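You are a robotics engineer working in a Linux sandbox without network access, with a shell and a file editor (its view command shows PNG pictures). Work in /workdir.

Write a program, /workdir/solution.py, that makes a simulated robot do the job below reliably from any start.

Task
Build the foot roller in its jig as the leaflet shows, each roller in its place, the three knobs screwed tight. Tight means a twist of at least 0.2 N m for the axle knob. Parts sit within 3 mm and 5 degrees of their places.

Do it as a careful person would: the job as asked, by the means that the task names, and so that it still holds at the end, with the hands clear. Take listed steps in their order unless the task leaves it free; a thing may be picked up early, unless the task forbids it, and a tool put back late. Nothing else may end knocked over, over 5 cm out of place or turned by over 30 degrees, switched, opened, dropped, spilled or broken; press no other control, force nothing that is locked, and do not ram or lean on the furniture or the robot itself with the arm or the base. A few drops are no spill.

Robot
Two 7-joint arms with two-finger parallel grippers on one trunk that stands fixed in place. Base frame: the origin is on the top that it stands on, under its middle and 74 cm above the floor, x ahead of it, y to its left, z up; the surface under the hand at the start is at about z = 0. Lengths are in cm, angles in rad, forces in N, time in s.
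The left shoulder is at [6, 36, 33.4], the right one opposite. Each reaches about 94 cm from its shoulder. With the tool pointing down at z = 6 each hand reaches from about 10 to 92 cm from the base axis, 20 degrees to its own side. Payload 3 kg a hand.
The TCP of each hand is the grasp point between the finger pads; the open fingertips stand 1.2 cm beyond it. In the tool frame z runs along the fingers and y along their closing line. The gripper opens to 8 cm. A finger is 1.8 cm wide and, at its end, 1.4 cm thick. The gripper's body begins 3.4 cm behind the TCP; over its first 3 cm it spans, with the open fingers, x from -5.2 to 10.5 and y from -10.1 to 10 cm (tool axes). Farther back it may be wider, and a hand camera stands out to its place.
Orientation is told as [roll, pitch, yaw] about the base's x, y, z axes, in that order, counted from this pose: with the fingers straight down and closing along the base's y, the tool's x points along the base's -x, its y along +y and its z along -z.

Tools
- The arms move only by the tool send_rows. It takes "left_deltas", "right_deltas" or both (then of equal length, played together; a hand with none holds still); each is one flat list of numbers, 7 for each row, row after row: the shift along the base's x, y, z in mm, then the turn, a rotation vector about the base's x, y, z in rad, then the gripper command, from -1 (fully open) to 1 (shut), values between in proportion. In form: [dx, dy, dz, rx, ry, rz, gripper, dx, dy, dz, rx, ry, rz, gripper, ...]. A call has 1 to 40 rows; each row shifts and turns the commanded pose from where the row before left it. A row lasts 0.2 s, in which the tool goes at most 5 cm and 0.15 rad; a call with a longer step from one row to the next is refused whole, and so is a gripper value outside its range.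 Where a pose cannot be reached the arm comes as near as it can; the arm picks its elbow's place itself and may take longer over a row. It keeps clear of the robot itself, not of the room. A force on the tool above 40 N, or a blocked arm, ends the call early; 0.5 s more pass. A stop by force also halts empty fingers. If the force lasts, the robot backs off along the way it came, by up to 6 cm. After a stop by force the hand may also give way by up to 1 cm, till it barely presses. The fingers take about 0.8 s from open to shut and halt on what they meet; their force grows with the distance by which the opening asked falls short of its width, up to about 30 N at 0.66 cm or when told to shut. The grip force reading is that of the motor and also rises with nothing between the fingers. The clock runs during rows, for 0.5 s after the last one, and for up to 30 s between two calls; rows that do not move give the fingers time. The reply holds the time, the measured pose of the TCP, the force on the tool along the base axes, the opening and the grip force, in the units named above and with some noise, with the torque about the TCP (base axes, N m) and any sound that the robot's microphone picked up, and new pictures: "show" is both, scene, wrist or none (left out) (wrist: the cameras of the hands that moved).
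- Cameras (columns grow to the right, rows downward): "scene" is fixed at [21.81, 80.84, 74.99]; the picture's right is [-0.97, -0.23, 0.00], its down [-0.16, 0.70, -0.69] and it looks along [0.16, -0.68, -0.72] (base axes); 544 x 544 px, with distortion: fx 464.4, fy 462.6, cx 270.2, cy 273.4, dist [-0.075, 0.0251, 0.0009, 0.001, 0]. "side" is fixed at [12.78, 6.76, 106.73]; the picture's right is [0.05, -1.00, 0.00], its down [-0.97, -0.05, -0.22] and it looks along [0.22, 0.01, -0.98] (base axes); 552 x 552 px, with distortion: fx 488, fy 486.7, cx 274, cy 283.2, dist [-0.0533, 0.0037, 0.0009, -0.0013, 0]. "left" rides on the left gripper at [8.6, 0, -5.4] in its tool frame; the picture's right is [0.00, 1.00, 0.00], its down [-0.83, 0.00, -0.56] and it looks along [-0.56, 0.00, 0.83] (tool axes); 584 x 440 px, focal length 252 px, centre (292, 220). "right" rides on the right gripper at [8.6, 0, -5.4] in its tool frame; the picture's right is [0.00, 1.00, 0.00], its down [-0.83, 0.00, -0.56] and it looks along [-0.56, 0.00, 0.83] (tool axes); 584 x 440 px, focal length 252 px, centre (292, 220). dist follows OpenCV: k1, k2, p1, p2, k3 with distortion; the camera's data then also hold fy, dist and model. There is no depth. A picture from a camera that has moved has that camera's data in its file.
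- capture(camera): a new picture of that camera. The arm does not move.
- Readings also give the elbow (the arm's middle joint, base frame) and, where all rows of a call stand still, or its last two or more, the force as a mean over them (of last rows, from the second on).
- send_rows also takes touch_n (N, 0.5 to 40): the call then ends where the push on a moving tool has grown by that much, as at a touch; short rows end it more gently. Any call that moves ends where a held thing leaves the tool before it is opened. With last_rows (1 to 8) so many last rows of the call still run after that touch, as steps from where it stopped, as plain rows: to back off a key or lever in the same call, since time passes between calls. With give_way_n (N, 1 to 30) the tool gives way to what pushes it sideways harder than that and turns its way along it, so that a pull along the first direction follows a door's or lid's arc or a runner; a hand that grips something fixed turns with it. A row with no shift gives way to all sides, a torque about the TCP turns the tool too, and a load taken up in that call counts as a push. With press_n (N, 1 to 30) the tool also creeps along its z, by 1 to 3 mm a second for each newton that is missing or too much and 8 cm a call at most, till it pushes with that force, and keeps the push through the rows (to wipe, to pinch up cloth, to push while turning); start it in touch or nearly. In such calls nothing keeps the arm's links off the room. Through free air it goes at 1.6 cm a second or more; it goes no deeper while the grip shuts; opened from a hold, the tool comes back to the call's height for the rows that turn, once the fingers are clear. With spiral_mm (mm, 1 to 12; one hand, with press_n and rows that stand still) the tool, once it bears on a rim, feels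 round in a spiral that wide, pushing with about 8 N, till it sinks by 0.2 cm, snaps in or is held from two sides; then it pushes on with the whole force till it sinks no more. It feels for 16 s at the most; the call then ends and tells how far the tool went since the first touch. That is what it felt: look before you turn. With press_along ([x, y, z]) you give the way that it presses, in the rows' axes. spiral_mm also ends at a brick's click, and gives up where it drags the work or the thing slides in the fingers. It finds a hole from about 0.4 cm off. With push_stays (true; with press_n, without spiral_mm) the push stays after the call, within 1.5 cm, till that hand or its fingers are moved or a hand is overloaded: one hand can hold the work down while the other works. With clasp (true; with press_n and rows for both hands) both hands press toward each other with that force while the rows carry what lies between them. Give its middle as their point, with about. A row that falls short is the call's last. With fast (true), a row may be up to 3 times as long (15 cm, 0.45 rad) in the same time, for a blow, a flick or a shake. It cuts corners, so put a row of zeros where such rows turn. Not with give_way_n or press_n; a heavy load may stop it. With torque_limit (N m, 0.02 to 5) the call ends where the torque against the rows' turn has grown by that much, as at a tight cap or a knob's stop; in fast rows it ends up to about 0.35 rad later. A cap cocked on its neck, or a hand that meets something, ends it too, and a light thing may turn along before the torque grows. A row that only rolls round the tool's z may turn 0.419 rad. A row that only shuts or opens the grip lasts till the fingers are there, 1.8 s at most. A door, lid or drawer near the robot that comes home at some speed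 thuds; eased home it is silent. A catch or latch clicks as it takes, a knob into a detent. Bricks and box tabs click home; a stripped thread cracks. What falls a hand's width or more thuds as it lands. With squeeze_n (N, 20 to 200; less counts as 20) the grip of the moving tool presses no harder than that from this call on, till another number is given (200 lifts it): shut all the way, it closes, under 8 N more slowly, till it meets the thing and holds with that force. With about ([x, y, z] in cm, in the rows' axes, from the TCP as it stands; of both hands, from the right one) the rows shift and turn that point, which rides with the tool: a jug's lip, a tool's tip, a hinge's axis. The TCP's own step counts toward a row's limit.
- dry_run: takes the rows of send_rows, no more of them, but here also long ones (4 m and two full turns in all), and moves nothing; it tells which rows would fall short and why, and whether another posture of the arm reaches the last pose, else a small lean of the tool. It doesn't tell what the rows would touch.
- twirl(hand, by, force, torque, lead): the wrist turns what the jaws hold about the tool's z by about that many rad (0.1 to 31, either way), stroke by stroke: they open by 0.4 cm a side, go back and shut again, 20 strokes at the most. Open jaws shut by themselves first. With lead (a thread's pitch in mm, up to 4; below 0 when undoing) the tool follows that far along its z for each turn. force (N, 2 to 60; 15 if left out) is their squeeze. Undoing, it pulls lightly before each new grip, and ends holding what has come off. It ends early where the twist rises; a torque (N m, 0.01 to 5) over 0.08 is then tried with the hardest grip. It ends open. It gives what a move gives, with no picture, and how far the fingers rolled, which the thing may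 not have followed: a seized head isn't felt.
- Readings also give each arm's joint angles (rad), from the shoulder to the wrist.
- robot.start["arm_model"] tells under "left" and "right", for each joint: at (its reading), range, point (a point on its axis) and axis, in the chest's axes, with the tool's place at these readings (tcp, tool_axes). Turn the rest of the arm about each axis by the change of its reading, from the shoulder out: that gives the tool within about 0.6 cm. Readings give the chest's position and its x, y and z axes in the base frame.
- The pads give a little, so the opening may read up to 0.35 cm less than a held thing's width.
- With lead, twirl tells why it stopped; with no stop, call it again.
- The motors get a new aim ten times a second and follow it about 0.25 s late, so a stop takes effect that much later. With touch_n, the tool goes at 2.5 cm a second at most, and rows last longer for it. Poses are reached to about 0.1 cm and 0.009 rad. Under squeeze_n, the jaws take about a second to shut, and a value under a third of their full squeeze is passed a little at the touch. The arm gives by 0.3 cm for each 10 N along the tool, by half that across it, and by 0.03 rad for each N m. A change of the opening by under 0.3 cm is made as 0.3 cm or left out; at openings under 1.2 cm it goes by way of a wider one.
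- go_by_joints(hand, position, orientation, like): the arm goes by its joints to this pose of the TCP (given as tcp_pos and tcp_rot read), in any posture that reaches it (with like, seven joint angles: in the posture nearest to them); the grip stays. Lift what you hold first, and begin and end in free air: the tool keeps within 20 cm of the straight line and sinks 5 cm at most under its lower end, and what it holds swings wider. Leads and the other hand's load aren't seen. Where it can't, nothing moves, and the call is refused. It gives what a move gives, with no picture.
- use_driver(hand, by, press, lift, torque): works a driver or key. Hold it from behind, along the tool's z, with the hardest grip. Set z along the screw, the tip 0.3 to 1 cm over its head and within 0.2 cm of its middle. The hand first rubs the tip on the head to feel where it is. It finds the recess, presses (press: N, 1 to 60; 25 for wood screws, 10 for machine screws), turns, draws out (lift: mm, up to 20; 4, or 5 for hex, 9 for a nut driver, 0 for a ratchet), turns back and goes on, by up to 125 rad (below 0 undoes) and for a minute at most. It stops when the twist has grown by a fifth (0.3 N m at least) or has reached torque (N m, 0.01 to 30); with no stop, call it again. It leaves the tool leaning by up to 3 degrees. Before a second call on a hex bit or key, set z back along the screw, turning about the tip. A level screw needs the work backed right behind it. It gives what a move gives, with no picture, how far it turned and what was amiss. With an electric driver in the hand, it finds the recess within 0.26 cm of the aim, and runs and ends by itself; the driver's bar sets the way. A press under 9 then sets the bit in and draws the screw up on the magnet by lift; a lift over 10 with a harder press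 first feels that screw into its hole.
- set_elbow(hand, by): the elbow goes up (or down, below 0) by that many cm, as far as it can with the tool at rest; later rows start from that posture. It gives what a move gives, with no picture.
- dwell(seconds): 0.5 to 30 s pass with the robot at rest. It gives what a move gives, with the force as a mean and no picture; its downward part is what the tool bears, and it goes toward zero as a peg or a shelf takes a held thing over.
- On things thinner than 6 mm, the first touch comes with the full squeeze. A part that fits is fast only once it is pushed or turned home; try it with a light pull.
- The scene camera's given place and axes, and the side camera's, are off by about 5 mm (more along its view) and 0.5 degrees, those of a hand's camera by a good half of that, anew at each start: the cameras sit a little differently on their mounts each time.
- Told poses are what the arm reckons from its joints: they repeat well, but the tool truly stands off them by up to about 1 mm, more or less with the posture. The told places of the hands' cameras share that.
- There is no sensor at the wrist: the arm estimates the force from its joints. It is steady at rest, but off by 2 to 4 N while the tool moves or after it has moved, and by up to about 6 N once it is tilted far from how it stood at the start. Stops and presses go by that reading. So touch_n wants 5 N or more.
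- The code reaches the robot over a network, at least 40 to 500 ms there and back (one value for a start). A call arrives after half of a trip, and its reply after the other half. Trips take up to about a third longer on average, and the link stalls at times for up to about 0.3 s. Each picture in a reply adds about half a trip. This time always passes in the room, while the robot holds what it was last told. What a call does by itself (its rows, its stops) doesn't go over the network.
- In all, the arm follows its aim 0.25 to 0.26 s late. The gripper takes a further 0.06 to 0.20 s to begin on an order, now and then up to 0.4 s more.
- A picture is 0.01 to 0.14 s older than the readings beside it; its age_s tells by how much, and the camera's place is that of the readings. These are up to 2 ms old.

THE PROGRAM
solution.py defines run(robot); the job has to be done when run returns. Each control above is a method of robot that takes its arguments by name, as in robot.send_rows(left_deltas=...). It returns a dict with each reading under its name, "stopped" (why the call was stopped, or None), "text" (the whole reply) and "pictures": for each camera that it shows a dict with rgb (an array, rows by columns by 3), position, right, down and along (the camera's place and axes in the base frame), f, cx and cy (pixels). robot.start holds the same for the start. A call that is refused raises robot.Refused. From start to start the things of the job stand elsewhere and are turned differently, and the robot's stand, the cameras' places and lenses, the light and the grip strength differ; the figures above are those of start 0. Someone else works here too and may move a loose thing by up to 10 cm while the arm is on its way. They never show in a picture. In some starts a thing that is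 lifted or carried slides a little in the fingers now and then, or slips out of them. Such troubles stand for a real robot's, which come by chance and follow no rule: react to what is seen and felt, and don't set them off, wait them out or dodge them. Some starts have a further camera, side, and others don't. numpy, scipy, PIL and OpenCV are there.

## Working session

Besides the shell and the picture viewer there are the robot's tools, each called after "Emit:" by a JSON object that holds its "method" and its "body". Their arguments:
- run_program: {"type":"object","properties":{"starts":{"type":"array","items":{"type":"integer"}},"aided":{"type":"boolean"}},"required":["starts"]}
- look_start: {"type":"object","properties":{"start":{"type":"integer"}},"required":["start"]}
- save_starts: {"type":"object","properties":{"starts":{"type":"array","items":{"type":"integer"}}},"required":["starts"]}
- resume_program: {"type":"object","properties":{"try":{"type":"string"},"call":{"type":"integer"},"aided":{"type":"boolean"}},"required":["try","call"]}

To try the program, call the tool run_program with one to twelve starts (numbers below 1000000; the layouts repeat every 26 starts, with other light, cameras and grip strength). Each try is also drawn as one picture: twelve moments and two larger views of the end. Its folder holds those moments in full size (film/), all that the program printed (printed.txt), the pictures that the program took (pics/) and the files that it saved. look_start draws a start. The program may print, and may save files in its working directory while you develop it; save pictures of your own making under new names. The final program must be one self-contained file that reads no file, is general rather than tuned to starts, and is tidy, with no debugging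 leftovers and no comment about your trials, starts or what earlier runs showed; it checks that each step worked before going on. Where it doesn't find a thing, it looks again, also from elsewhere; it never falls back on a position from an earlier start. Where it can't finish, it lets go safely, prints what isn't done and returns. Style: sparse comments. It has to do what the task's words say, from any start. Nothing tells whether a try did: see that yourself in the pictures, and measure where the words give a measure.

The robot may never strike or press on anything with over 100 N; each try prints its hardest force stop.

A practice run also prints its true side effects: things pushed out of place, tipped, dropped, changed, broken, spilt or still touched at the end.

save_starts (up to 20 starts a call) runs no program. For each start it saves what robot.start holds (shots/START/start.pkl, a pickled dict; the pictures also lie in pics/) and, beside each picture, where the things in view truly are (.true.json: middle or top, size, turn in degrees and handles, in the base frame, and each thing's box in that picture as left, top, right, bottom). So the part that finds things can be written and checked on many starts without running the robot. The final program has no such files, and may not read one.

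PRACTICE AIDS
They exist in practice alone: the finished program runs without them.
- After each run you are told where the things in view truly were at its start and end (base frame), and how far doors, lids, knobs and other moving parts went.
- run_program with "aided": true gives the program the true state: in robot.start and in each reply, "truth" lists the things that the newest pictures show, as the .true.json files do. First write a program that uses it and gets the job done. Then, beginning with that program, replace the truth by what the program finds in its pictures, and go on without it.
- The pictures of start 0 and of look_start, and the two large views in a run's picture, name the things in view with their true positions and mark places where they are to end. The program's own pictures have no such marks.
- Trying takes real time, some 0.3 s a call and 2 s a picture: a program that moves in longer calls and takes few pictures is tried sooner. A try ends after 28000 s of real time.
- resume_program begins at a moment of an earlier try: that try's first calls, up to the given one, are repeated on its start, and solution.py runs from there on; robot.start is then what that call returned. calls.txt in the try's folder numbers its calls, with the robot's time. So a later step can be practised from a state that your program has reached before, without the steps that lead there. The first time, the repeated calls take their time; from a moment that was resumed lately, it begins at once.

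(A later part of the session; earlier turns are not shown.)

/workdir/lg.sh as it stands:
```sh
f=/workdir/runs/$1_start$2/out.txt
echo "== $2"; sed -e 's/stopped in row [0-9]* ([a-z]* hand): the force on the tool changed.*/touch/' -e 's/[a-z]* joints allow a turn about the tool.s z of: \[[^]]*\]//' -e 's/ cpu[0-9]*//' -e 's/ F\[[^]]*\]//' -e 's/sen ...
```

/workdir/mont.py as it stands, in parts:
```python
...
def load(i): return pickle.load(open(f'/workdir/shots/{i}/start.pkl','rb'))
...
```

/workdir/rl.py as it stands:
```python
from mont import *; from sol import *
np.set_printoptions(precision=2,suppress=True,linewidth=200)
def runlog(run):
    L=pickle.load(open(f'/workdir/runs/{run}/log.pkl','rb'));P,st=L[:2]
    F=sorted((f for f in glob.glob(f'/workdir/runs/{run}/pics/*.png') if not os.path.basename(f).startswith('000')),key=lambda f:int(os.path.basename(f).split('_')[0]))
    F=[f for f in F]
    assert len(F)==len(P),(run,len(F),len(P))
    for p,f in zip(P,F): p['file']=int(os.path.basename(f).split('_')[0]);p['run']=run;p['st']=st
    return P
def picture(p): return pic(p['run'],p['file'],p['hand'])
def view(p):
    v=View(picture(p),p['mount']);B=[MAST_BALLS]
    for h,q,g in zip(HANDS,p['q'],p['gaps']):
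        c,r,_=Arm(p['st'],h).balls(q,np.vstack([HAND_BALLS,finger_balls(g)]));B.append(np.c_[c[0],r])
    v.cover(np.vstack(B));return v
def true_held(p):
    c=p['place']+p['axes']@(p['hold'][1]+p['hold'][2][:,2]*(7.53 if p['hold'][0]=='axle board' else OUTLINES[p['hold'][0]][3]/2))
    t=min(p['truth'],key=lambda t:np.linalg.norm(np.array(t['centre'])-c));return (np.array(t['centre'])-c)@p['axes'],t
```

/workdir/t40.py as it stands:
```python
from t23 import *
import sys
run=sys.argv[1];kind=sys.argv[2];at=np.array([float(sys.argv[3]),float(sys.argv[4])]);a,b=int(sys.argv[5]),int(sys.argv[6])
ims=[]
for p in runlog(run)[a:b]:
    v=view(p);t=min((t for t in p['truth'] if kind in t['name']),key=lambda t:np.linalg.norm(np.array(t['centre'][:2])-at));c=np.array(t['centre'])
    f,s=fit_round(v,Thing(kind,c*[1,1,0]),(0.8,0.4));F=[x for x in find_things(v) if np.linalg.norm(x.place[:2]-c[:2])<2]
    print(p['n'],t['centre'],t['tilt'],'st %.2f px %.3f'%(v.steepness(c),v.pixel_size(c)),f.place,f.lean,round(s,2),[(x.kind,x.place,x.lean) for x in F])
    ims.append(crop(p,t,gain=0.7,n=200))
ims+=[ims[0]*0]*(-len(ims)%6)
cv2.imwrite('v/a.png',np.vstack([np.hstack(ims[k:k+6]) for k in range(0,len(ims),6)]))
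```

```bash
cd /workdir && python3 - <<'E'
import pickle
for run,ns in (('026_start53',(395,398,399)),('023_start25',range(336,345)),('027_start60',(320,321,322)),('027_start53',(411,412,413,414))):
    C=pickle.load(open(f'runs/{run}/calls.pkl','rb'));print(run)
    for n,name,tag,k,r,aims in C:
        if n in ns:
            h=k.get('hand') or ('left' if 'left_deltas' in k else 'right')
            d=k.get(h+'_deltas');print(' ',n,name,k.get('touch_n'),d and (len(d)//7,round(d[2],2)),r['t'],r[h+'_tcp_pos'],r[h+'_tcp_rot'],r[h+'_finger_gap'],r[h+'_ft_force'],r['stopped'],[l for l in r['text'].split('\n') if not l.startswith(('left','right','t:','chest','stopped','truth'))])
E
K="knob" python3 - <<'E'
from rl import *
for p in runlog('023_start25'):
    if 325<p['n']<420: print(p['n'],p['tag'],[(t['centre'],t['tilt']) for t in p['truth'] if ('knob' in t['name'] or 'board' in t['name']) and t['centre'][2]>5])
E
```

```text
026_start53
  395 send_rows 9 (4, -1.67) 870.9 [37.83, 1.65, 17.33] [-0.002, 0.002, -1.567] 2.67 [0.4, 0.0, 0.1] stopped in row 4 (left hand): the force on the tool changed by as much as was asked; the commanded pose now lies on the row's line, as far along as the tool got []
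  398 send_rows 6 (6, -2.0) 874.2 [37.47, 1.74, 17.29] [-0.002, 0.002, -1.567] 2.67 [-0.4, 0.2, 0.0] stopped in row 5 (left hand): the force on the tool changed by as much as was asked; the commanded pose now lies on the row's line, as far along as the tool got []
  399 send_rows 9 (4, -1.9) 875.5 [37.5, 1.79, 17.09] [-0.001, 0.004, -1.569] 2.67 [0.2, 0.0, -4.5] stopped in row 3 (left hand): the force on the tool changed by as much as was asked; the commanded pose now lies on the row's line, as far along as the tool got []
023_start25
  336 send_rows 6 (9, -1.82) 765.5 [37.21, 11.09, 17.42] [-0.003, 0.004, 1.571] 2.57 [-0.4, -0.4, 0.5] stopped in row 9 (right hand): the force on the tool changed by as much as was asked; the commanded pose now lies on the row's line, as far along as the tool got []
  337 send_rows 9 (4, -1.75) 767.2 [37.22, 11.08, 17.42] [-0.003, 0.004, 1.571] 2.57 [-0.4, -0.5, 1.2] stopped in row 4 (right hand): the force on the tool changed by as much as was asked; the commanded pose now lies on the row's line, as far along as the tool got []
  338 send_rows None (1, 3.5) 768.3 [37.22, 11.08, 17.76] [-0.003, 0.004, 1.571] 2.57 [-0.7, 0.1, 0.6] None []
  339 send_rows None (1, 0.01) 769.4 [37.55, 11.07, 17.74] [-0.003, 0.004, 1.571] 2.57 [-0.3, 1.0, 1.0] None []
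  340 send_rows 6 (6, -1.87) 771.2 [37.57, 11.07, 17.36] [-0.003, 0.004, 1.571] 2.57 [-0.4, 0.3, 2.3] stopped in row 5 (right hand): the force on the tool changed by as much as was asked; the commanded pose now lies on the row's line, as far along as the tool got []
  341 send_rows 9 (4, -1.85) 773.0 [37.55, 10.98, 17.08] [-0.002, 0.004, 1.571] 2.48 [-0.1, 0.6, -4.4] stopped in row 4 (right hand): the force on the tool changed by as much as was asked; the commanded pose now lies on the row's line, as far along as the tool got []
  342 twirl None None 824.2 [37.59, 10.94, 17.33] [-0.018, -0.002, 0.131] 3.89 [0.5, 1.0, 1.7] None ['fingers rolled: 13.998', 'strokes: 6']
  343 send_rows None (15, 0.0) 828.1 [37.59, 10.93, 17.28] [0.0, 0.005, 1.572] 3.89 [1.1, 0.6, 0.3] None []
  344 twirl None None 883.1 [37.78, 11.12, 18.93] [-0.005, 0.002, 2.442] 0.0 [0.1, 0.7, 1.1] the grip shut on nothing ['fingers rolled: 11.694', 'strokes: 5']
027_start60
  320 send_rows 6 (6, -1.83) 495.8 [40.45, -15.72, 17.02] [-0.007, 0.002, 2.361] 2.52 [1.2, 2.0, 2.8] stopped in row 5 (left hand): the force on the tool changed by as much as was asked; the commanded pose now lies on the row's line, as far along as the tool got []
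  321 send_rows 9 (3, -1.63) 497.1 [40.5, -15.75, 17.0] [-0.007, 0.004, 2.36] 2.5 [-0.5, 4.2, 10.1] None []
  322 twirl None None 512.4 [40.47, -15.75, 16.97] [-0.003, 0.0, 2.148] 3.98 [-0.3, 2.1, 0.2] None ['fingers rolled: 2.304', 'strokes: 2']
027_start53
  411 send_rows 6 (6, -1.9) 904.1 [37.49, 1.62, 16.99] [-0.005, 0.0, -1.567] 2.5 [0.5, -1.2, 0.1] stopped in row 6 (left hand): the force on the tool changed by as much as was asked; the commanded pose now lies on the row's line, as far along as the tool got []
  412 send_rows 9 (3, -1.57) 905.5 [37.54, 1.62, 16.99] [-0.009, 0.0, -1.567] 2.5 [0.2, -0.9, -0.5] stopped in row 3 (left hand): the force on the tool changed by as much as was asked; the commanded pose now lies on the row's line, as far along as the tool got []
  413 send_rows None (1, 8.0) 906.3 [37.41, 1.69, 17.48] [-0.002, -0.003, -1.567] 2.5 [0.4, -2.7, -8.4] None []
  414 send_rows None (1, 8.4) 907.9 [37.86, 1.76, 18.6] [0.0, -0.003, -1.566] 2.5 [0.8, -0.3, 0.1] None []
327 take [([37.6, 11.1, 8.3], 0), ([37.6, 11.1, 14.2], 0), ([37.5, 5.3, 15.8], 0)]
348 recover [([37.4, 10.9, 8.3], 0), ([37.5, 11.0, 14.2], 0), ([38.1, 11.6, 16.4], 34), ([37.4, 5.1, 15.8], 0)]
350 recover [([37.4, 10.9, 8.3], 0), ([37.5, 11.0, 14.2], 0), ([38.1, 11.6, 16.4], 34), ([37.4, 5.1, 15.8], 0)]
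352 recover [([37.4, 10.9, 8.3], 0), ([37.5, 11.0, 14.2], 0), ([38.1, 11.6, 16.4], 34), ([37.4, 5.1, 15.8], 0)]
354 recover [([37.4, 10.9, 8.3], 0), ([37.5, 11.0, 14.2], 0), ([38.1, 11.6, 16.4], 34), ([37.4, 5.1, 15.8], 0)]
356 recover [([37.4, 10.9, 8.3], 0), ([37.5, 11.0, 14.2], 0), ([38.1, 11.6, 16.4], 34), ([37.4, 5.1, 15.8], 0)]
358 recover [([37.4, 10.9, 8.3], 0), ([37.5, 11.0, 14.2], 0), ([38.1, 11.6, 16.4], 34), ([37.4, 5.1, 15.8], 0)]
365 take [([37.4, 10.9, 8.3], 0), ([37.5, 11.0, 14.2], 0), ([38.1, 11.6, 16.4], 34), ([37.4, 5.1, 15.8], 0)]
371 take [([37.4, 10.9, 8.3], 0), ([37.5, 11.0, 14.2], 0), ([38.1, 11.6, 16.4], 34), ([37.4, 5.1, 15.8], 0)]
373 take [([37.4, 10.9, 8.3], 0), ([37.5, 11.0, 14.2], 0), ([38.1, 11.6, 16.4], 34), ([37.4, 5.1, 15.8], 0)]
400 take [([37.4, 10.9, 8.3], 0), ([37.5, 11.0, 14.2], 0), ([38.5, 12.0, 16.2], 23), ([37.4, 5.1, 15.8], 0)]
402 take [([37.4, 10.9, 8.3], 0), ([37.5, 11.0, 14.2], 0), ([38.5, 12.0, 16.2], 23), ([37.4, 5.1, 15.8], 0)]
```

```bash
cd /workdir && sh lg.sh 027 72 150 | sed -n '/#37[0-9] .*fit knob/,$p' | grep -v "touch_n': 6" | head -40; K=knob python3 - <<'E'
from rl import *
for p in runlog('027_start72'):
    if 370<p['n']<520: print(p['n'],p['tag'],p['place'],[(t['centre'],t['tilt']) for t in p['truth'] if ('knob' in t['name'] or 'board' in t['name'])])
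E
sh lg.sh 027 30 170 | sed -n '/fit knob,1/,$p' | grep -v "touch_n" | head -40
```

```text
#374 t849 pic64 fit knob,1,15.0
#374 t849 pic64 take right knob@[17.72 14.37] lean1.6 yaw12.20 cost17.0 tilt0.30 yaw1.2
  take -> False
#379 t860 pic65 take right knob@[17.41 14.57] cost0.8 tilt0.00 yaw0.0
  #397 {'touch_n': 9} [37.29 21.76 15.86] gap 2.57 touch
  #401 {'touch_n': 9} [37.62 21.71 15.86] gap 2.57 touch
  #405 {'touch_n': 9} [37.61 21.72 15.83] gap 2.57 touch
  #409 {'touch_n': 9} [37.59 21.71 15.83] gap 2.57 touch
  #413 {'touch_n': 9} [37.63 21.7  15.84] gap 2.57 touch
  #417 {'touch_n': 9} [37.58 21.71 15.84] gap 2.57 touch
  #421 {'touch_n': 9} [37.57 21.68 15.84] gap 2.57 touch
  #425 {'touch_n': 9} [37.59 21.73 15.83] gap 2.54 touch
  #429 {'touch_n': 9} [37.56 21.7  15.81] gap 2.51 touch
  #433 {'touch_n': 9} [37.58 21.66 15.81] gap 2.51 touch
  #437 {'touch_n': 9} [37.6  21.7  15.79] gap 2.51 touch
  #441 {'touch_n': 9} [37.6 21.7 15.8] gap 2.51 touch
  #445 {'touch_n': 9} [37.62 21.69 15.8 ] gap 2.51 touch
  #449 {'touch_n': 9} [37.58 21.7  15.8 ] gap 2.51 touch
  #453 {'touch_n': 9} [37.57 21.74 15.8 ] gap 2.51 touch
  #457 {'touch_n': 9} [37.59 21.67 15.79] gap 2.51 touch
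  #461 {'touch_n': 9} [37.56 21.68 15.81] gap 2.51 touch
Trying again: the knob does not go onto its stud.
#463 t959 pic67 recover the knob does not go onto its stud
#464 t960 pic67 set_aside right
#472 t972 pic67 fit knob,1,15.0
#472 t972 pic67 take right knob@[24.  8.] cost0.0 tilt0.00 yaw1.0
  #489 {'touch_n': 9} [37.18 21.71 15.84] gap 2.48 touch
  #493 {'touch_n': 9} [37.49 21.7  15.86] gap 2.48 touch
  #497 {'touch_n': 9} [37.54 21.65 15.84] gap 2.48 touch
  #501 {'touch_n': 9} [37.51 21.81 15.52] gap 2.48 touch
  tighten 501
  #502 twirl {'by': 2.3} [37.54 21.74 16.98] gap 3.91 fingers rolled: 2.304 strokes: 2
  #504 twirl {'by': 14.0} [37.54 21.74 16.71] gap 4.03 fingers rolled: 13.998 strokes: 6
  #506 twirl {'by': 14.0} [37.53 21.73 16.51] gap 4.12 fingers rolled: 13.998 strokes: 6
  #508 twirl {'by': 14.0} [37.54 21.74 16.5 ] gap 4.06 fingers rolled: 8.203 strokes: 5 stopped: the twist at the wrist rose to the torque asked for
The foot roller is built and its three knobs are tight.
END 512 1174.8 50.540346107 low shares []
374 view_from [41.58 15.95 26.  ] [([37.5, 16.0, 8.3], 0), ([37.5, 15.9, 14.1], 0), ([17.4, 14.4, 0.9], 0), ([37.5, 16.0, 15.8], 0), ([37.5, 10.2, 15.8], 0)]
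379 take [16.75 11.75 10.25] [([37.5, 16.0, 8.3], 0), ([37.5, 15.9, 14.1], 0), ([17.4, 14.4, 0.9], 0), ([37.5, 16.0, 15.8], 0), ([37.5, 10.2, 15.8], 0)]
385 take [17.43 14.58 19.47] [([37.5, 16.0, 8.3], 0), ([37.5, 15.9, 14.1], 0), ([17.4, 14.4, 0.9], 0), ([37.5, 16.0, 15.8], 0), ([37.5, 10.2, 15.8], 0)]
387 take [17.46 14.59  6.33] [([37.5, 16.0, 8.3], 0), ([37.5, 15.9, 14.1], 0), ([17.4, 14.4, 0.9], 0), ([37.5, 16.0, 15.8], 0), ([37.5, 10.2, 15.8], 0)]
476 take [24.01  8.01 19.47] [([37.5, 16.0, 8.3], 0), ([37.5, 16.0, 14.1], 0), ([24.0, 7.9, 0.9], 0), ([37.5, 16.0, 15.8], 0), ([37.5, 10.2, 15.8], 0)]
478 take [24.08  8.02  6.3 ] [([37.5, 16.0, 8.3], 0), ([37.5, 16.0, 14.1], 0), ([24.0, 7.9, 0.9], 0), ([37.5, 16.0, 15.8], 0), ([37.5, 10.2, 15.8], 0)]
511 view_from [41.48 21.64 26.  ] [([37.5, 15.9, 8.3], 0), ([37.5, 15.9, 14.1], 0), ([37.6, 21.7, 15.8], 0), ([37.5, 15.9, 15.8], 0), ([37.5, 10.1, 15.8], 0)]
#797 t1491 pic100 fit knob,1,15.0
  #805 POSTURE [ 0.32 -0.   -0.32  1.69  0.    1.45 -2.26] [-0.   -0.    0.    1.69 -0.    1.45 -2.26]
  #816 POSTURE [ 0.31 -0.01 -0.31  1.7   0.    1.45 -3.25] [-0.   -0.    0.    1.69 -0.    1.45 -3.25]
Trying again: no knob part is in reach.
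#831 t1571 pic114 recover no knob part is in reach
#831 t1571 pic114 fit knob,1,15.0
  #844 POSTURE [ 0.71 -0.01  0.19  1.7  -0.    1.45 -2.26] [ 0.1  -0.01  0.8   1.69  0.01  1.45 -2.26]
Trying again: no knob part is in reach.
#863 t1672 pic128 recover no knob part is in reach
#863 t1672 pic128 fit knob,1,15.0
  #864 POSTURE [ 0.12 -0.01  0.48  1.7  -0.    1.45 -2.26] [ 0.6  -0.    0.    1.69 -0.    1.45 -2.26]
Trying again: no knob part is in reach.
#895 t1774 pic142 recover no knob part is in reach
#895 t1774 pic142 fit knob,1,15.0
Trying again: no knob part is in reach.
#928 t1876 pic156 recover no knob part is in reach
#928 t1876 pic156 fit knob,1,15.0
Trying again: no knob part is in reach.
#965 t1991 pic170 recover no knob part is in reach
#965 t1991 pic170 fit knob,1,15.0
  #966 POSTURE [ 0.09 -0.01  0.51  1.69  0.    1.45 -2.26] [ 0.6  -0.    0.    1.69 -0.    1.45 -2.26]
Trying again: no knob part is in reach.
#1001 t2096 pic184 recover no knob part is in reach
#1001 t2096 pic184 fit knob,1,15.0
#1034 t2198 pic198 stop
#1034 t2198 pic198 recover
Stopped: no knob part is in reach. Not fitted: knob
END 1034 2197.7 466.237100672 low shares [('kno', 0.75), ('kno', 0.0), ('kno', 0.0), ('kno', 0.0), ('kno', 0.0)]
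```

```bash
cd /workdir && cat > t51.py <<'E'
import pickle,sys,numpy as np
np.set_printoptions(precision=2,suppress=True,linewidth=200)
C=pickle.load(open(f'runs/{sys.argv[1]}/calls.pkl','rb'))
for i,(n,name,tag,k,r,aims) in enumerate(C):
    if int(sys.argv[2])<=n<=int(sys.argv[3]) and name=='send_rows':
        h='left' if 'left_deltas' in k else 'right';d=np.array(k[h+'_deltas']).reshape(-1,7)
        print(n,k.get('touch_n',' '),'d',d[:,:3].sum(0)/10,'aim',C[i+1][5][h=='right'][0],'tcp',r[h+'_tcp_pos'],r[h+'_tcp_rot'],r[h+'_ft_force'])
E
python3 t51.py 027_start72 394 430; sed -n '/def lower/,/return False/p' src/h_job.py | head -5
```

```text
395   d [-0.37 -0.02 -5.2 ] aim [37.17 21.75 18.34] tcp [37.22, 21.76, 18.36] [0.003, 0.004, 1.566] [0.9, -0.8, 0.1]
396 6 d [ 0.    0.   -1.72] aim [37.17 21.75 17.35] tcp [37.24, 21.77, 17.35] [0.003, 0.005, 1.566] [0.0, -2.8, 0.6]
397 9 d [ 0.    0.   -0.71] aim [37.17 21.75 17.35] tcp [37.29, 21.82, 17.35] [0.003, 0.004, 1.566] [0.2, -2.3, 0.3]
398   d [0.   0.   0.35] aim [37.17 21.75 17.7 ] tcp [37.27, 21.73, 17.65] [0.003, 0.005, 1.566] [1.0, -1.9, -0.3]
399   d [ 0.35 -0.   -0.  ] aim [37.52 21.75 17.7 ] tcp [37.58, 21.7, 17.66] [0.003, 0.004, 1.566] [0.6, -2.2, 0.4]
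400 6 d [ 0.    0.   -1.11] aim [37.52 21.75 17.35] tcp [37.6, 21.74, 17.35] [0.003, 0.005, 1.566] [0.3, -2.5, 0.6]
401 9 d [ 0.   0.  -0.8] aim [37.52 21.75 17.35] tcp [37.62, 21.77, 17.35] [0.003, 0.004, 1.566] [1.0, -2.0, 0.5]
402   d [0.   0.   0.35] aim [37.52 21.75 17.7 ] tcp [37.61, 21.75, 17.7] [0.003, 0.004, 1.566] [0.4, -2.0, -0.1]
403   d [0. 0. 0.] aim [37.52 21.75 17.7 ] tcp [37.61, 21.75, 17.7] [0.003, 0.004, 1.566] [0.4, -1.9, -0.1]
404 6 d [ 0.    0.   -1.15] aim [37.52 21.75 17.33] tcp [37.61, 21.77, 17.33] [0.003, 0.005, 1.566] [0.1, -2.1, 0.7]
405 9 d [ 0.    0.   -0.78] aim [37.52 21.75 17.32] tcp [37.61, 21.78, 17.32] [0.003, 0.005, 1.566] [-0.2, -2.0, 0.0]
406   d [0.   0.   0.35] aim [37.52 21.75 17.67] tcp [37.63, 21.76, 17.7] [0.003, 0.004, 1.566] [-0.7, -2.1, 0.2]
407   d [-0.02  0.    0.  ] aim [37.5  21.75 17.67] tcp [37.62, 21.76, 17.7] [0.003, 0.005, 1.566] [-0.6, -2.1, 0.2]
408 6 d [ 0.    0.   -1.15] aim [37.5  21.75 17.32] tcp [37.58, 21.78, 17.32] [0.003, 0.005, 1.566] [-0.5, -2.6, 1.6]
409 9 d [ 0.    0.   -0.77] aim [37.5  21.75 17.32] tcp [37.59, 21.77, 17.32] [0.003, 0.0, 1.566] [-0.2, -1.9, 0.9]
410   d [0.   0.   0.35] aim [37.5  21.75 17.67] tcp [37.59, 21.77, 17.64] [0.003, 0.0, 1.566] [0.9, -2.2, 0.2]
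411   d [ 0.   -0.02  0.  ] aim [37.5  21.73 17.67] tcp [37.59, 21.77, 17.64] [0.003, 0.0, 1.566] [1.0, -2.2, 0.3]
412 6 d [ 0.    0.   -1.09] aim [37.5  21.73 17.33] tcp [37.62, 21.76, 17.33] [0.003, 0.0, 1.566] [0.3, -2.5, 1.6]
413 9 d [ 0.    0.   -0.78] aim [37.5  21.73 17.33] tcp [37.63, 21.76, 17.33] [0.002, -0.004, 1.565] [-0.2, -2.3, 2.4]
414   d [0.   0.   0.35] aim [37.5  21.73 17.68] tcp [37.57, 21.74, 17.66] [0.0, 0.005, 1.566] [-0.4, -1.4, 0.0]
415   d [0. 0. 0.] aim [37.5  21.73 17.68] tcp [37.56, 21.73, 17.65] [0.0, 0.005, 1.567] [-0.3, -1.4, 0.1]
416 6 d [ 0.   0.  -1.1] aim [37.5  21.73 17.33] tcp [37.56, 21.75, 17.33] [0.0, 0.005, 1.567] [-0.3, -1.5, 0.8]
417 9 d [ 0.    0.   -0.78] aim [37.5  21.73 17.33] tcp [37.58, 21.77, 17.33] [0.0, 0.005, 1.567] [0.0, -1.5, 0.7]
418   d [0.   0.   0.35] aim [37.5  21.73 17.68] tcp [37.57, 21.76, 17.65] [0.0, 0.005, 1.567] [0.5, -1.8, -0.2]
419   d [0. 0. 0.] aim [37.5  21.73 17.68] tcp [37.57, 21.76, 17.64] [0.0, 0.005, 1.567] [0.5, -1.8, -0.1]
420 6 d [ 0.    0.   -1.09] aim [37.5  21.73 17.33] tcp [37.58, 21.76, 17.33] [0.0, 0.005, 1.567] [-0.1, -1.7, 0.5]
421 9 d [ 0.    0.   -0.78] aim [37.5  21.73 17.33] tcp [37.57, 21.74, 17.33] [-0.002, 0.002, 1.568] [0.3, -1.6, 0.8]
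422   d [0.   0.   0.35] aim [37.5  21.73 17.68] tcp [37.57, 21.72, 17.67] [-0.002, 0.002, 1.568] [0.1, -1.2, -0.3]
423   d [-0.02  0.02  0.  ] aim [37.48 21.75 17.68] tcp [37.57, 21.72, 17.67] [-0.002, 0.002, 1.568] [0.1, -1.3, -0.2]
424 6 d [ 0.    0.   -1.12] aim [37.48 21.75 17.32] tcp [37.58, 21.75, 17.32] [-0.002, 0.002, 1.568] [0.6, -1.9, 0.4]
425 9 d [ 0.    0.   -0.77] aim [37.48 21.75 17.32] tcp [37.58, 21.79, 17.32] [-0.002, 0.002, 1.568] [1.0, -2.5, 0.5]
426   d [0.   0.   0.35] aim [37.48 21.75 17.67] tcp [37.58, 21.76, 17.69] [-0.002, 0.002, 1.568] [0.9, -1.6, -0.4]
427   d [0. 0. 0.] aim [37.48 21.75 17.67] tcp [37.59, 21.76, 17.69] [-0.002, 0.002, 1.568] [1.0, -1.8, -0.4]
428 6 d [ 0.    0.   -1.14] aim [37.48 21.75 17.31] tcp [37.56, 21.77, 17.31] [-0.002, 0.002, 1.568] [1.8, -2.1, -1.4]
429 9 d [ 0.    0.   -0.76] aim [37.48 21.75 17.3 ] tcp [37.55, 21.76, 17.3] [-0.002, 0.002, 1.568] [1.1, -2.3, -0.9]
430   d [0.   0.   0.35] aim [37.48 21.75 17.65] tcp [37.54, 21.79, 17.61] [-0.002, 0.002, 1.568] [1.1, -3.2, -1.3]
    def lower(self, hand, goal, height, depth, tries):
        """Lowers the held part toward a height until its foot is below depth. False if it keeps landing on a rim.

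        Each touch rules out the places round it, and the next is made where the way in most likely is.
        """
```

```bash
cd /workdir && sh lg.sh 027 30 170 | sed -n '/fit knob,-1/,/#831/p' | grep -v "touch_n\|POSTURE" | cut -c1-150; python3 t40.py 027_start30 knob 9 26.5 100 124 2>&1 | cut -c1-200
```

```text
#314 t453 pic54 fit knob,-1,15.0
#314 t453 pic54 take left knob@[27.22 10.03] cost0.0 tilt0.00 yaw0.0
Trying again: the knob does not go onto its stud.
#397 t544 pic56 recover the knob does not go onto its stud
#398 t545 pic56 set_aside left
#406 t556 pic56 fit knob,-1,15.0
#406 t556 pic56 take left knob@[26. -8.] cost0.0 tilt0.00 yaw-2.1
Trying again: the knob does not go onto its stud.
#488 t645 pic58 recover the knob does not go onto its stud
#489 t646 pic58 set_aside left
  #492 {} [26.05 -7.99  4.41] gap 0.0 stopped in row 6 (left hand): the held thing left the tool; the commanded pose is now the 
Trying again: the knob part slipped out of the fingers.
#493 t652 pic58 recover the knob part slipped out of the fingers
#497 t658 pic59 fit knob,-1,15.0
#497 t658 pic59 take left knob@[49.14 26.33] cost3.1 tilt0.00 yaw-2.4
  tighten 557
  #558 twirl {'by': 2.3} [37.58 10.46 17.2 ] gap 4.21 fingers rolled: 2.304 strokes: 2
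  #559 twirl {'by': -12.3} [37.84 10.16 18.07] gap 2.77 fingers rolled: -5.061 strokes: 2 stopped: it has come off its thread and is still held
  tighten 567
  #568 twirl {'by': 2.3} [37.36  9.98 17.01] gap 4.49 fingers rolled: 2.304 strokes: 2
  #570 twirl {'by': 14.0} [37.56 10.52 16.73] gap 0.51 fingers rolled: 2.443 strokes: 2 stopped: the grip shut on nothing
Trying again: the knob part slipped out of the fingers.
#571 t789 pic62 recover the knob part slipped out of the fingers
Trying again: the knob part slipped out of the fingers.
#589 t817 pic70 recover the knob part slipped out of the fingers
#601 t835 pic76 fit knob,-1,15.0
#601 t835 pic76 take left knob@[31.37  1.46] cost4.1 tilt0.00 yaw-1.3
  tighten 622
  #623 twirl {'by': 2.3} [37.6  10.33 17.02] gap 4.13 fingers rolled: 2.304 strokes: 2
  #625 twirl {'by': 14.0} [37.57 10.34 16.69] gap 4.17 fingers rolled: 13.998 strokes: 6
  #627 twirl {'by': 14.0} [37.48 10.27 16.33] gap 4.21 fingers rolled: 13.998 strokes: 6
  #629 twirl {'by': 14.0} [37.53 10.32 16.48] gap 4.17 fingers rolled: 8.116 strokes: 5 stopped: the twist at the wrist rose to the torque asked for
#633 t1031 pic79 fit knob,0,15.0
#633 t1031 pic79 take right knob@[31.97 -1.  ] lean3.1 yaw0.00 cost37.0 tilt0.60 yaw2.4
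#645 t1049 pic81 set_aside right
#653 t1069 pic81 take right knob@[ 48. -12.] lean1.6 yaw1.57 cost7.5 tilt0.45 yaw3.1
#664 t1084 pic83 set_aside right
#672 t1100 pic83 take right knob@[42. -4.] cost0.1 tilt0.00 yaw-0.3
  tighten 698
  #699 twirl {'by': 2.3} [36.94 15.25 16.86] gap 3.94 heard: thud fingers rolled: 2.304 strokes: 2
  #701 twirl {'by': 14.0} [37.5  16.03 16.54] gap 0.51 heard: thud fingers rolled: 2.793 strokes: 2 stopped: the grip shut on nothing
Trying again: the knob part slipped out of the fingers.
#709 t1179 pic87 recover the knob part slipped out of the fingers
#722 t1197 pic93 fit knob,0,15.0
#722 t1197 pic93 take left knob@[27.23 11.85] lean3.1 yaw0.00 cost42.7 tilt0.90 yaw-2.1
#735 t1216 pic95 set_aside left
#743 t1240 pic95 take left knob@[32. -4.] lean1.6 yaw-2.10 cost12.1 tilt0.90 yaw2.6
#755 t1261 pic97 set_aside left
#763 t1277 pic97 take right knob@[32. -4.] cost0.1 tilt0.00 yaw-0.8
  tighten 786
  #787 twirl {'by': 2.3} [37.56 15.9  17.03] gap 4.17 fingers rolled: 2.304 strokes: 2
  #789 twirl {'by': 14.0} [37.51 15.96 16.73] gap 4.17 fingers rolled: 13.998 strokes: 6
  #791 twirl {'by': 14.0} [37.51 15.95 16.6 ] gap 4.21 fingers rolled: 13.998 strokes: 6
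  #793 twirl {'by': 14.0} [37.51 15.95 16.46] gap 4.21 fingers rolled: 10.036 strokes: 6 stopped: the twist at the wrist rose to the torque asked for
#797 t1491 pic100 fit knob,1,15.0
Trying again: no knob part is in reach.
#831 t1571 pic114 recover no knob part is in reach
799 [9.0, 26.5, 0.9] 0 st 0.65 px 0.320 [ 8.99 26.73  0.  ] 0.0 0.5 []
803 [9.0, 26.5, 0.9] 0 st 0.78 px 0.265 [ 9.06 26.88  0.  ] 0.0 0.62 []
806 [9.0, 26.5, 0.9] 0 st 0.50 px 0.416 [ 9.  26.5  0. ] 0.0 0.0 []
808 [9.0, 26.5, 0.9] 0 st 0.70 px 0.234 [ 9.05 26.69  0.  ] 0.0 0.58 []
810 [9.0, 26.5, 0.9] 0 st 0.65 px 0.252 [ 9.  26.5  0. ] 0.0 0.0 []
813 [9.0, 26.5, 0.9] 0 st 0.95 px 0.218 [ 9.  26.5  0. ] 0.0 0.0 []
815 [9.0, 26.5, 0.9] 0 st 0.92 px 0.225 [ 9.18 26.74  0.  ] 0.0 0.62 [('knob', array([ 9.18, 26.74,  0.  ]), 0.0)]
817 [9.0, 26.5, 0.9] 0 st 0.52 px 0.404 [ 9.04 26.66  0.  ] 0.0 0.58 [('knob', array([ 9.05, 26.66,  0.  ]), 0.0)]
819 [9.0, 26.5, 0.9] 0 st 0.81 px 0.203 [ 9.05 26.65  0.  ] 0.0 0.5 [('knob', array([ 9.05, 26.65,  0.  ]), 0.0)]
821 [9.0, 26.5, 0.9] 0 st 0.92 px 0.225 [ 9.2  26.76  0.  ] 0.0 0.62 [('knob', array([ 9.2 , 26.76,  0.  ]), 0.0)]
824 [9.0, 26.5, 0.9] 0 st 0.76 px 0.215 [ 9.  26.5  0. ] 0.0 0.0 []
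826 [9.0, 26.5, 0.9] 0 st 0.72 px 0.226 [ 8.98 26.54  0.  ] 0.0 0.52 []
829 [9.0, 26.5, 0.9] 0 st 0.94 px 0.219 [ 9.  26.5  0. ] 0.0 0.0 []
831 [9.0, 26.5, 0.9] 0 st 0.94 px 0.219 [ 9.  26.5  0. ] 0.0 0.0 []
833 [9.0, 26.5, 0.9] 0 st 0.94 px 0.219 [ 9.  26.5  0. ] 0.0 0.0 []
835 [9.0, 26.5, 0.9] 0 st 0.85 px 0.193 [ 9.05 26.69  0.  ] 0.0 0.54 []
837 [9.0, 26.5, 0.9] 0 st 0.50 px 0.415 [ 9.  26.5  0. ] 0.0 0.0 []
839 [9.0, 26.5, 0.9] 0 st 0.90 px 0.231 [ 8.97 26.78  0.  ] 0.0 0.54 []
841 [9.0, 26.5, 0.9] 0 st 0.88 px 0.185 [ 9.17 26.72  0.  ] 0.0 0.68 [('knob', array([ 9.17, 26.72,  0.  ]), 0.0)]
843 [9.0, 26.5, 0.9] 0 st 0.88 px 0.185 [ 9.17 26.7   0.  ] 0.0 0.64 [('knob', array([ 9.17, 26.7 ,  0.  ]), 0.0)]
846 [9.0, 26.5, 0.9] 0 st 0.53 px 0.391 [ 9.08 26.76  0.  ] 0.0 0.0 []
849 [9.0, 26.5, 0.9] 0 st 0.64 px 0.255 [ 9.  26.5  0. ] 0.0 0.0 []
851 [9.0, 26.5, 0.9] 0 st 0.70 px 0.234 [ 9.04 26.71  0.  ] 0.0 0.58 []
854 [9.0, 26.5, 0.9] 0 st 0.43 px 0.383 [ 9.29 26.43  0.  ] 0.0 0.46 []
```

View /workdir/v/a.png

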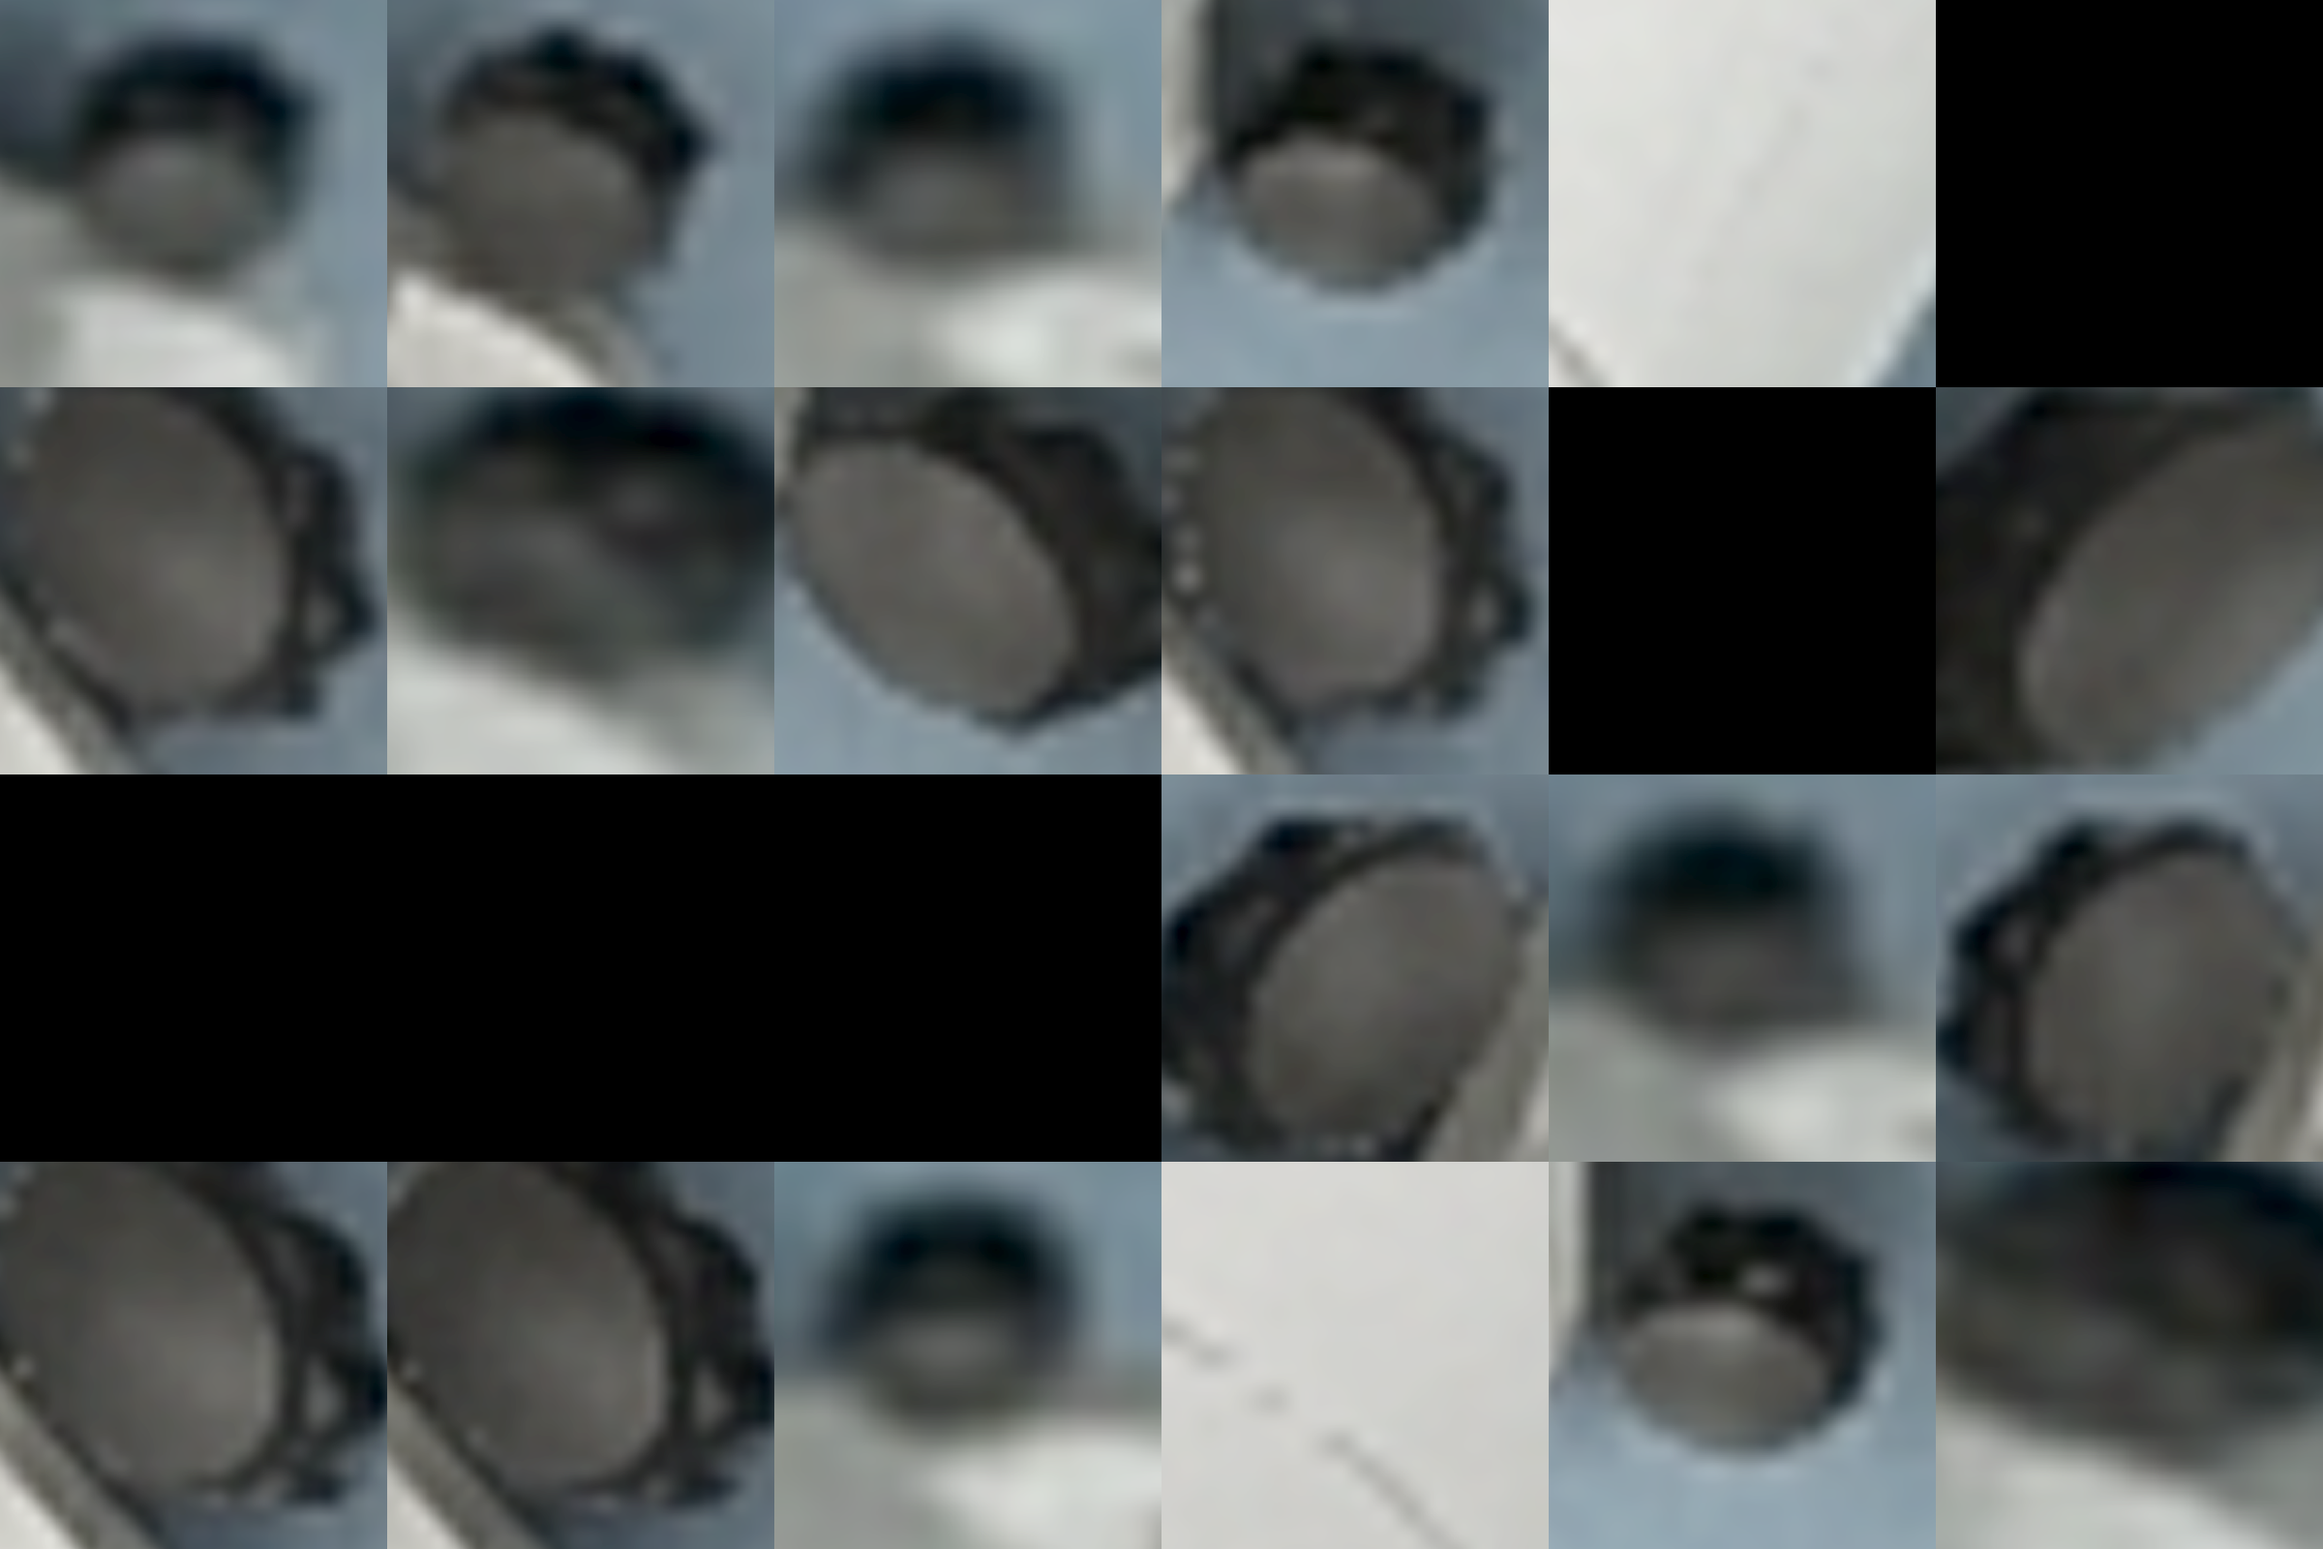

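```bash
cd /workdir && python3 - <<'E'
from rl import *
for p in runlog('027_start30'):
    if 630<p['n']<712: print(p['n'],p['tag'],p['place'],[(t['centre'],t['tilt']) for t in p['truth'] if ('knob' in t['name'] or 'axle b' in t['name'])])
E
python3 t51.py 027_start30 676 699 | cut -c1-150; python3 cl.py 027_start30 678 684 | cut -c1-110;  sh lg.sh 027 30 170 | sed -n '/^#672/,/^#709/p' | head -20
```

```text
633 view_from [33.47 10.39 26.03] [([37.5, 16.0, 8.3], 0), ([35.9, 15.0, 15.8], 180), ([37.5, 10.2, 15.8], 0), ([31.9, -1.1, 0.9], 180)]
638 take [ 42.14 -11.15  22.36] [([37.5, 16.0, 8.3], 0), ([35.9, 15.0, 15.8], 180), ([37.5, 10.2, 15.8], 0), ([31.9, -1.1, 0.9], 180)]
640 take [34.05 -3.14  5.68] [([37.5, 16.0, 8.3], 0), ([35.9, 15.0, 15.8], 180), ([37.5, 10.2, 15.8], 0), ([31.9, -1.1, 0.9], 180)]
657 take [ 57.41 -11.96  20.63] [([37.5, 16.0, 8.3], 0), ([35.9, 15.0, 15.8], 180), ([37.5, 10.2, 15.8], 0), ([47.8, -11.7, 1.3], 90)]
659 take [ 50.37 -11.95   6.05] [([37.5, 16.0, 8.3], 0), ([35.9, 15.0, 15.8], 180), ([37.5, 10.2, 15.8], 0), ([47.8, -11.7, 1.3], 90)]
676 take [42.02 -4.   22.48] [([37.5, 16.0, 8.3], 0), ([35.9, 15.0, 15.8], 180), ([37.5, 10.2, 15.8], 0), ([41.8, -3.8, 0.9], 0)]
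678 take [42.01 -3.94  6.27] [([37.5, 16.0, 8.3], 0), ([35.9, 15.0, 15.8], 180), ([37.5, 10.2, 15.8], 0), ([41.8, -3.8, 0.9], 0)]
706 view_from [41.6  16.03 25.97] [([37.5, 16.0, 8.3], 0), ([9.0, 26.5, 0.9], 0), ([37.5, 10.2, 15.8], 0), ([27.2, 11.8, 0.9], 180)]
709 view_from [33.53 16.03 25.99] [([37.5, 16.0, 8.3], 0), ([9.0, 26.5, 0.9], 0), ([37.5, 10.2, 15.8], 0), ([27.2, 11.8, 0.9], 180)]
677   d [  0.    0.  -16.2] aim [42.  -4.   6.3] tcp [42.01, -3.94, 6.27] [-0.001, 0.0, -0.262] [0.9, 1.4, -0.1]
679   d [-0.05  0.08 -0.8 ] aim [41.95 -3.92  5.5 ] tcp [41.94, -3.86, 5.5] [-0.001, 0.0, -0.262] [0.5, 1.4, 0.1]
680 8 d [ 0.  0. -4.] aim [41.95 -3.92  1.5 ] tcp [41.94, -3.9, 1.49] [0.0, 0.0, -0.262] [0.3, 1.2, 0.5]
681   d [0. 0. 0.] aim [41.95 -3.92  1.5 ] tcp [41.93, -3.91, 1.48] [0.0, 0.0, -0.262] [0.2, 1.2, 0.8]
682   d [0. 0. 1.] aim [41.95 -3.92  2.5 ] tcp [41.92, -3.91, 2.5] [0.0, 0.0, -0.262] [-0.1, 1.3, -1.6]
683   d [ 0.  0. 20.] aim [41.95 -3.92 22.5 ] tcp [41.94, -3.9, 22.57] [-0.001, 0.0, -0.262] [0.4, 1.2, -1.0]
688   d [-0.35  0.   -5.2 ] aim [37.21 16.   18.33] tcp [37.19, 15.91, 18.36] [-0.002, -0.002, 1.567] [0.7, 1.6, -0.5]
689 6 d [ 0.    0.   -1.73] aim [37.21 16.   18.11] tcp [37.24, 16.0, 18.11] [-0.002, 0.0, 1.567] [0.1, 0.8, -0.2]
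690 9 d [ 0.    0.   -1.48] aim [37.21 16.   18.11] tcp [37.23, 15.98, 18.12] [-0.002, 0.0, 1.567] [0.4, 1.5, -1.1]
691   d [0.   0.   0.35] aim [37.21 16.   18.46] tcp [37.24, 15.98, 18.4] [-0.002, 0.0, 1.567] [-0.1, 1.2, -2.6]
692   d [ 0.35 -0.    0.  ] aim [37.56 15.99 18.46] tcp [37.62, 16.03, 18.45] [-0.002, 0.0, 1.567] [0.0, 0.5, -2.0]
693 6 d [ 0.    0.   -1.13] aim [37.56 15.99 18.11] tcp [37.68, 16.05, 18.11] [-0.002, 0.0, 1.565] [0.2, 0.8, 0.1]
694 9 d [ 0.    0.   -0.79] aim [37.56 15.99 18.  ] tcp [37.66, 16.06, 18.0] [-0.002, 0.0, 1.565] [1.1, 1.1, 0.4]
695   d [0.   0.   0.35] aim [37.56 15.99 18.35] tcp [37.56, 15.99, 18.46] [-0.002, 0.0, 1.567] [0.9, 1.3, -1.1]
696   d [0. 0. 0.] aim [37.56 15.99 18.35] tcp [37.57, 15.99, 18.45] [-0.002, 0.0, 1.565] [0.8, 1.3, -1.2]
697 6 d [ 0.    0.   -1.13] aim [37.56 15.99 17.87] tcp [37.57, 16.04, 17.87] [0.0, 0.0, 1.565] [0.2, 0.9, 0.2]
698 9 d [ 0.    0.   -0.55] aim [37.61 16.19 17.8 ] tcp [37.61, 16.19, 17.8] [0.002, -0.005, 1.566] [-0.5, 3.8, 7.2]
679 send_r  1106.0 [41.94, -3.86, 5.5] [-0.001, 0.0, -0.262] 4.49 [0.5, 1.4, 0.1] [0.03, 0.05, 0.11] 
680 send_r 8 1108.2 [41.94, -3.9, 1.49] [0.0, 0.0, -0.262] 4.49 [0.3, 1.2, 0.5] [0.08, 0.05, 0.07] 
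681 send_r  1109.3 [41.93, -3.91, 1.48] [0.0, 0.0, -0.262] 2.5 [0.2, 1.2, 0.8] [0.09, 0.06, 0.09] 
682 send_r  1110.1 [41.92, -3.91, 2.5] [0.0, 0.0, -0.262] 2.5 [-0.1, 1.3, -1.6] [0.13, 0.02, 0.05] 
683 send_r  1112.1 [41.94, -3.9, 22.57] [-0.001, 0.0, -0.262] 2.5 [0.4, 1.2, -1.0] [-0.04, 0.14, 0.01] 
684 go_by_  1114.4 [48.03, 49.05, 48.0] [0.003, 0.003, 0.997] 4.17 [-2.3, -1.7, 1.5] [0.27, -0.33, -0.12] 
#672 t1100 pic83 take right knob@[42. -4.] cost0.1 tilt0.00 yaw-0.3
  #689 {'touch_n': 6} [37.24 16.02 16.63] gap 2.5 touch
  #690 {'touch_n': 9} [37.23 16.   16.64] gap 2.5 touch
  #693 {'touch_n': 6} [37.68 16.07 16.63] gap 2.5 touch
  #694 {'touch_n': 9} [37.66 16.08 16.52] gap 2.5 touch
  #697 {'touch_n': 6} [37.57 16.06 16.39] gap 2.5 touch
  tighten 698
  #699 twirl {'by': 2.3} [36.94 15.25 16.86] gap 3.94 heard: thud fingers rolled: 2.304 strokes: 2
  #701 twirl {'by': 14.0} [37.5  16.03 16.54] gap 0.51 heard: thud fingers rolled: 2.793 strokes: 2 stopped: the grip shut on nothing
Trying again: the knob part slipped out of the fingers.
#709 t1179 pic87 recover the knob part slipped out of the fingers
```

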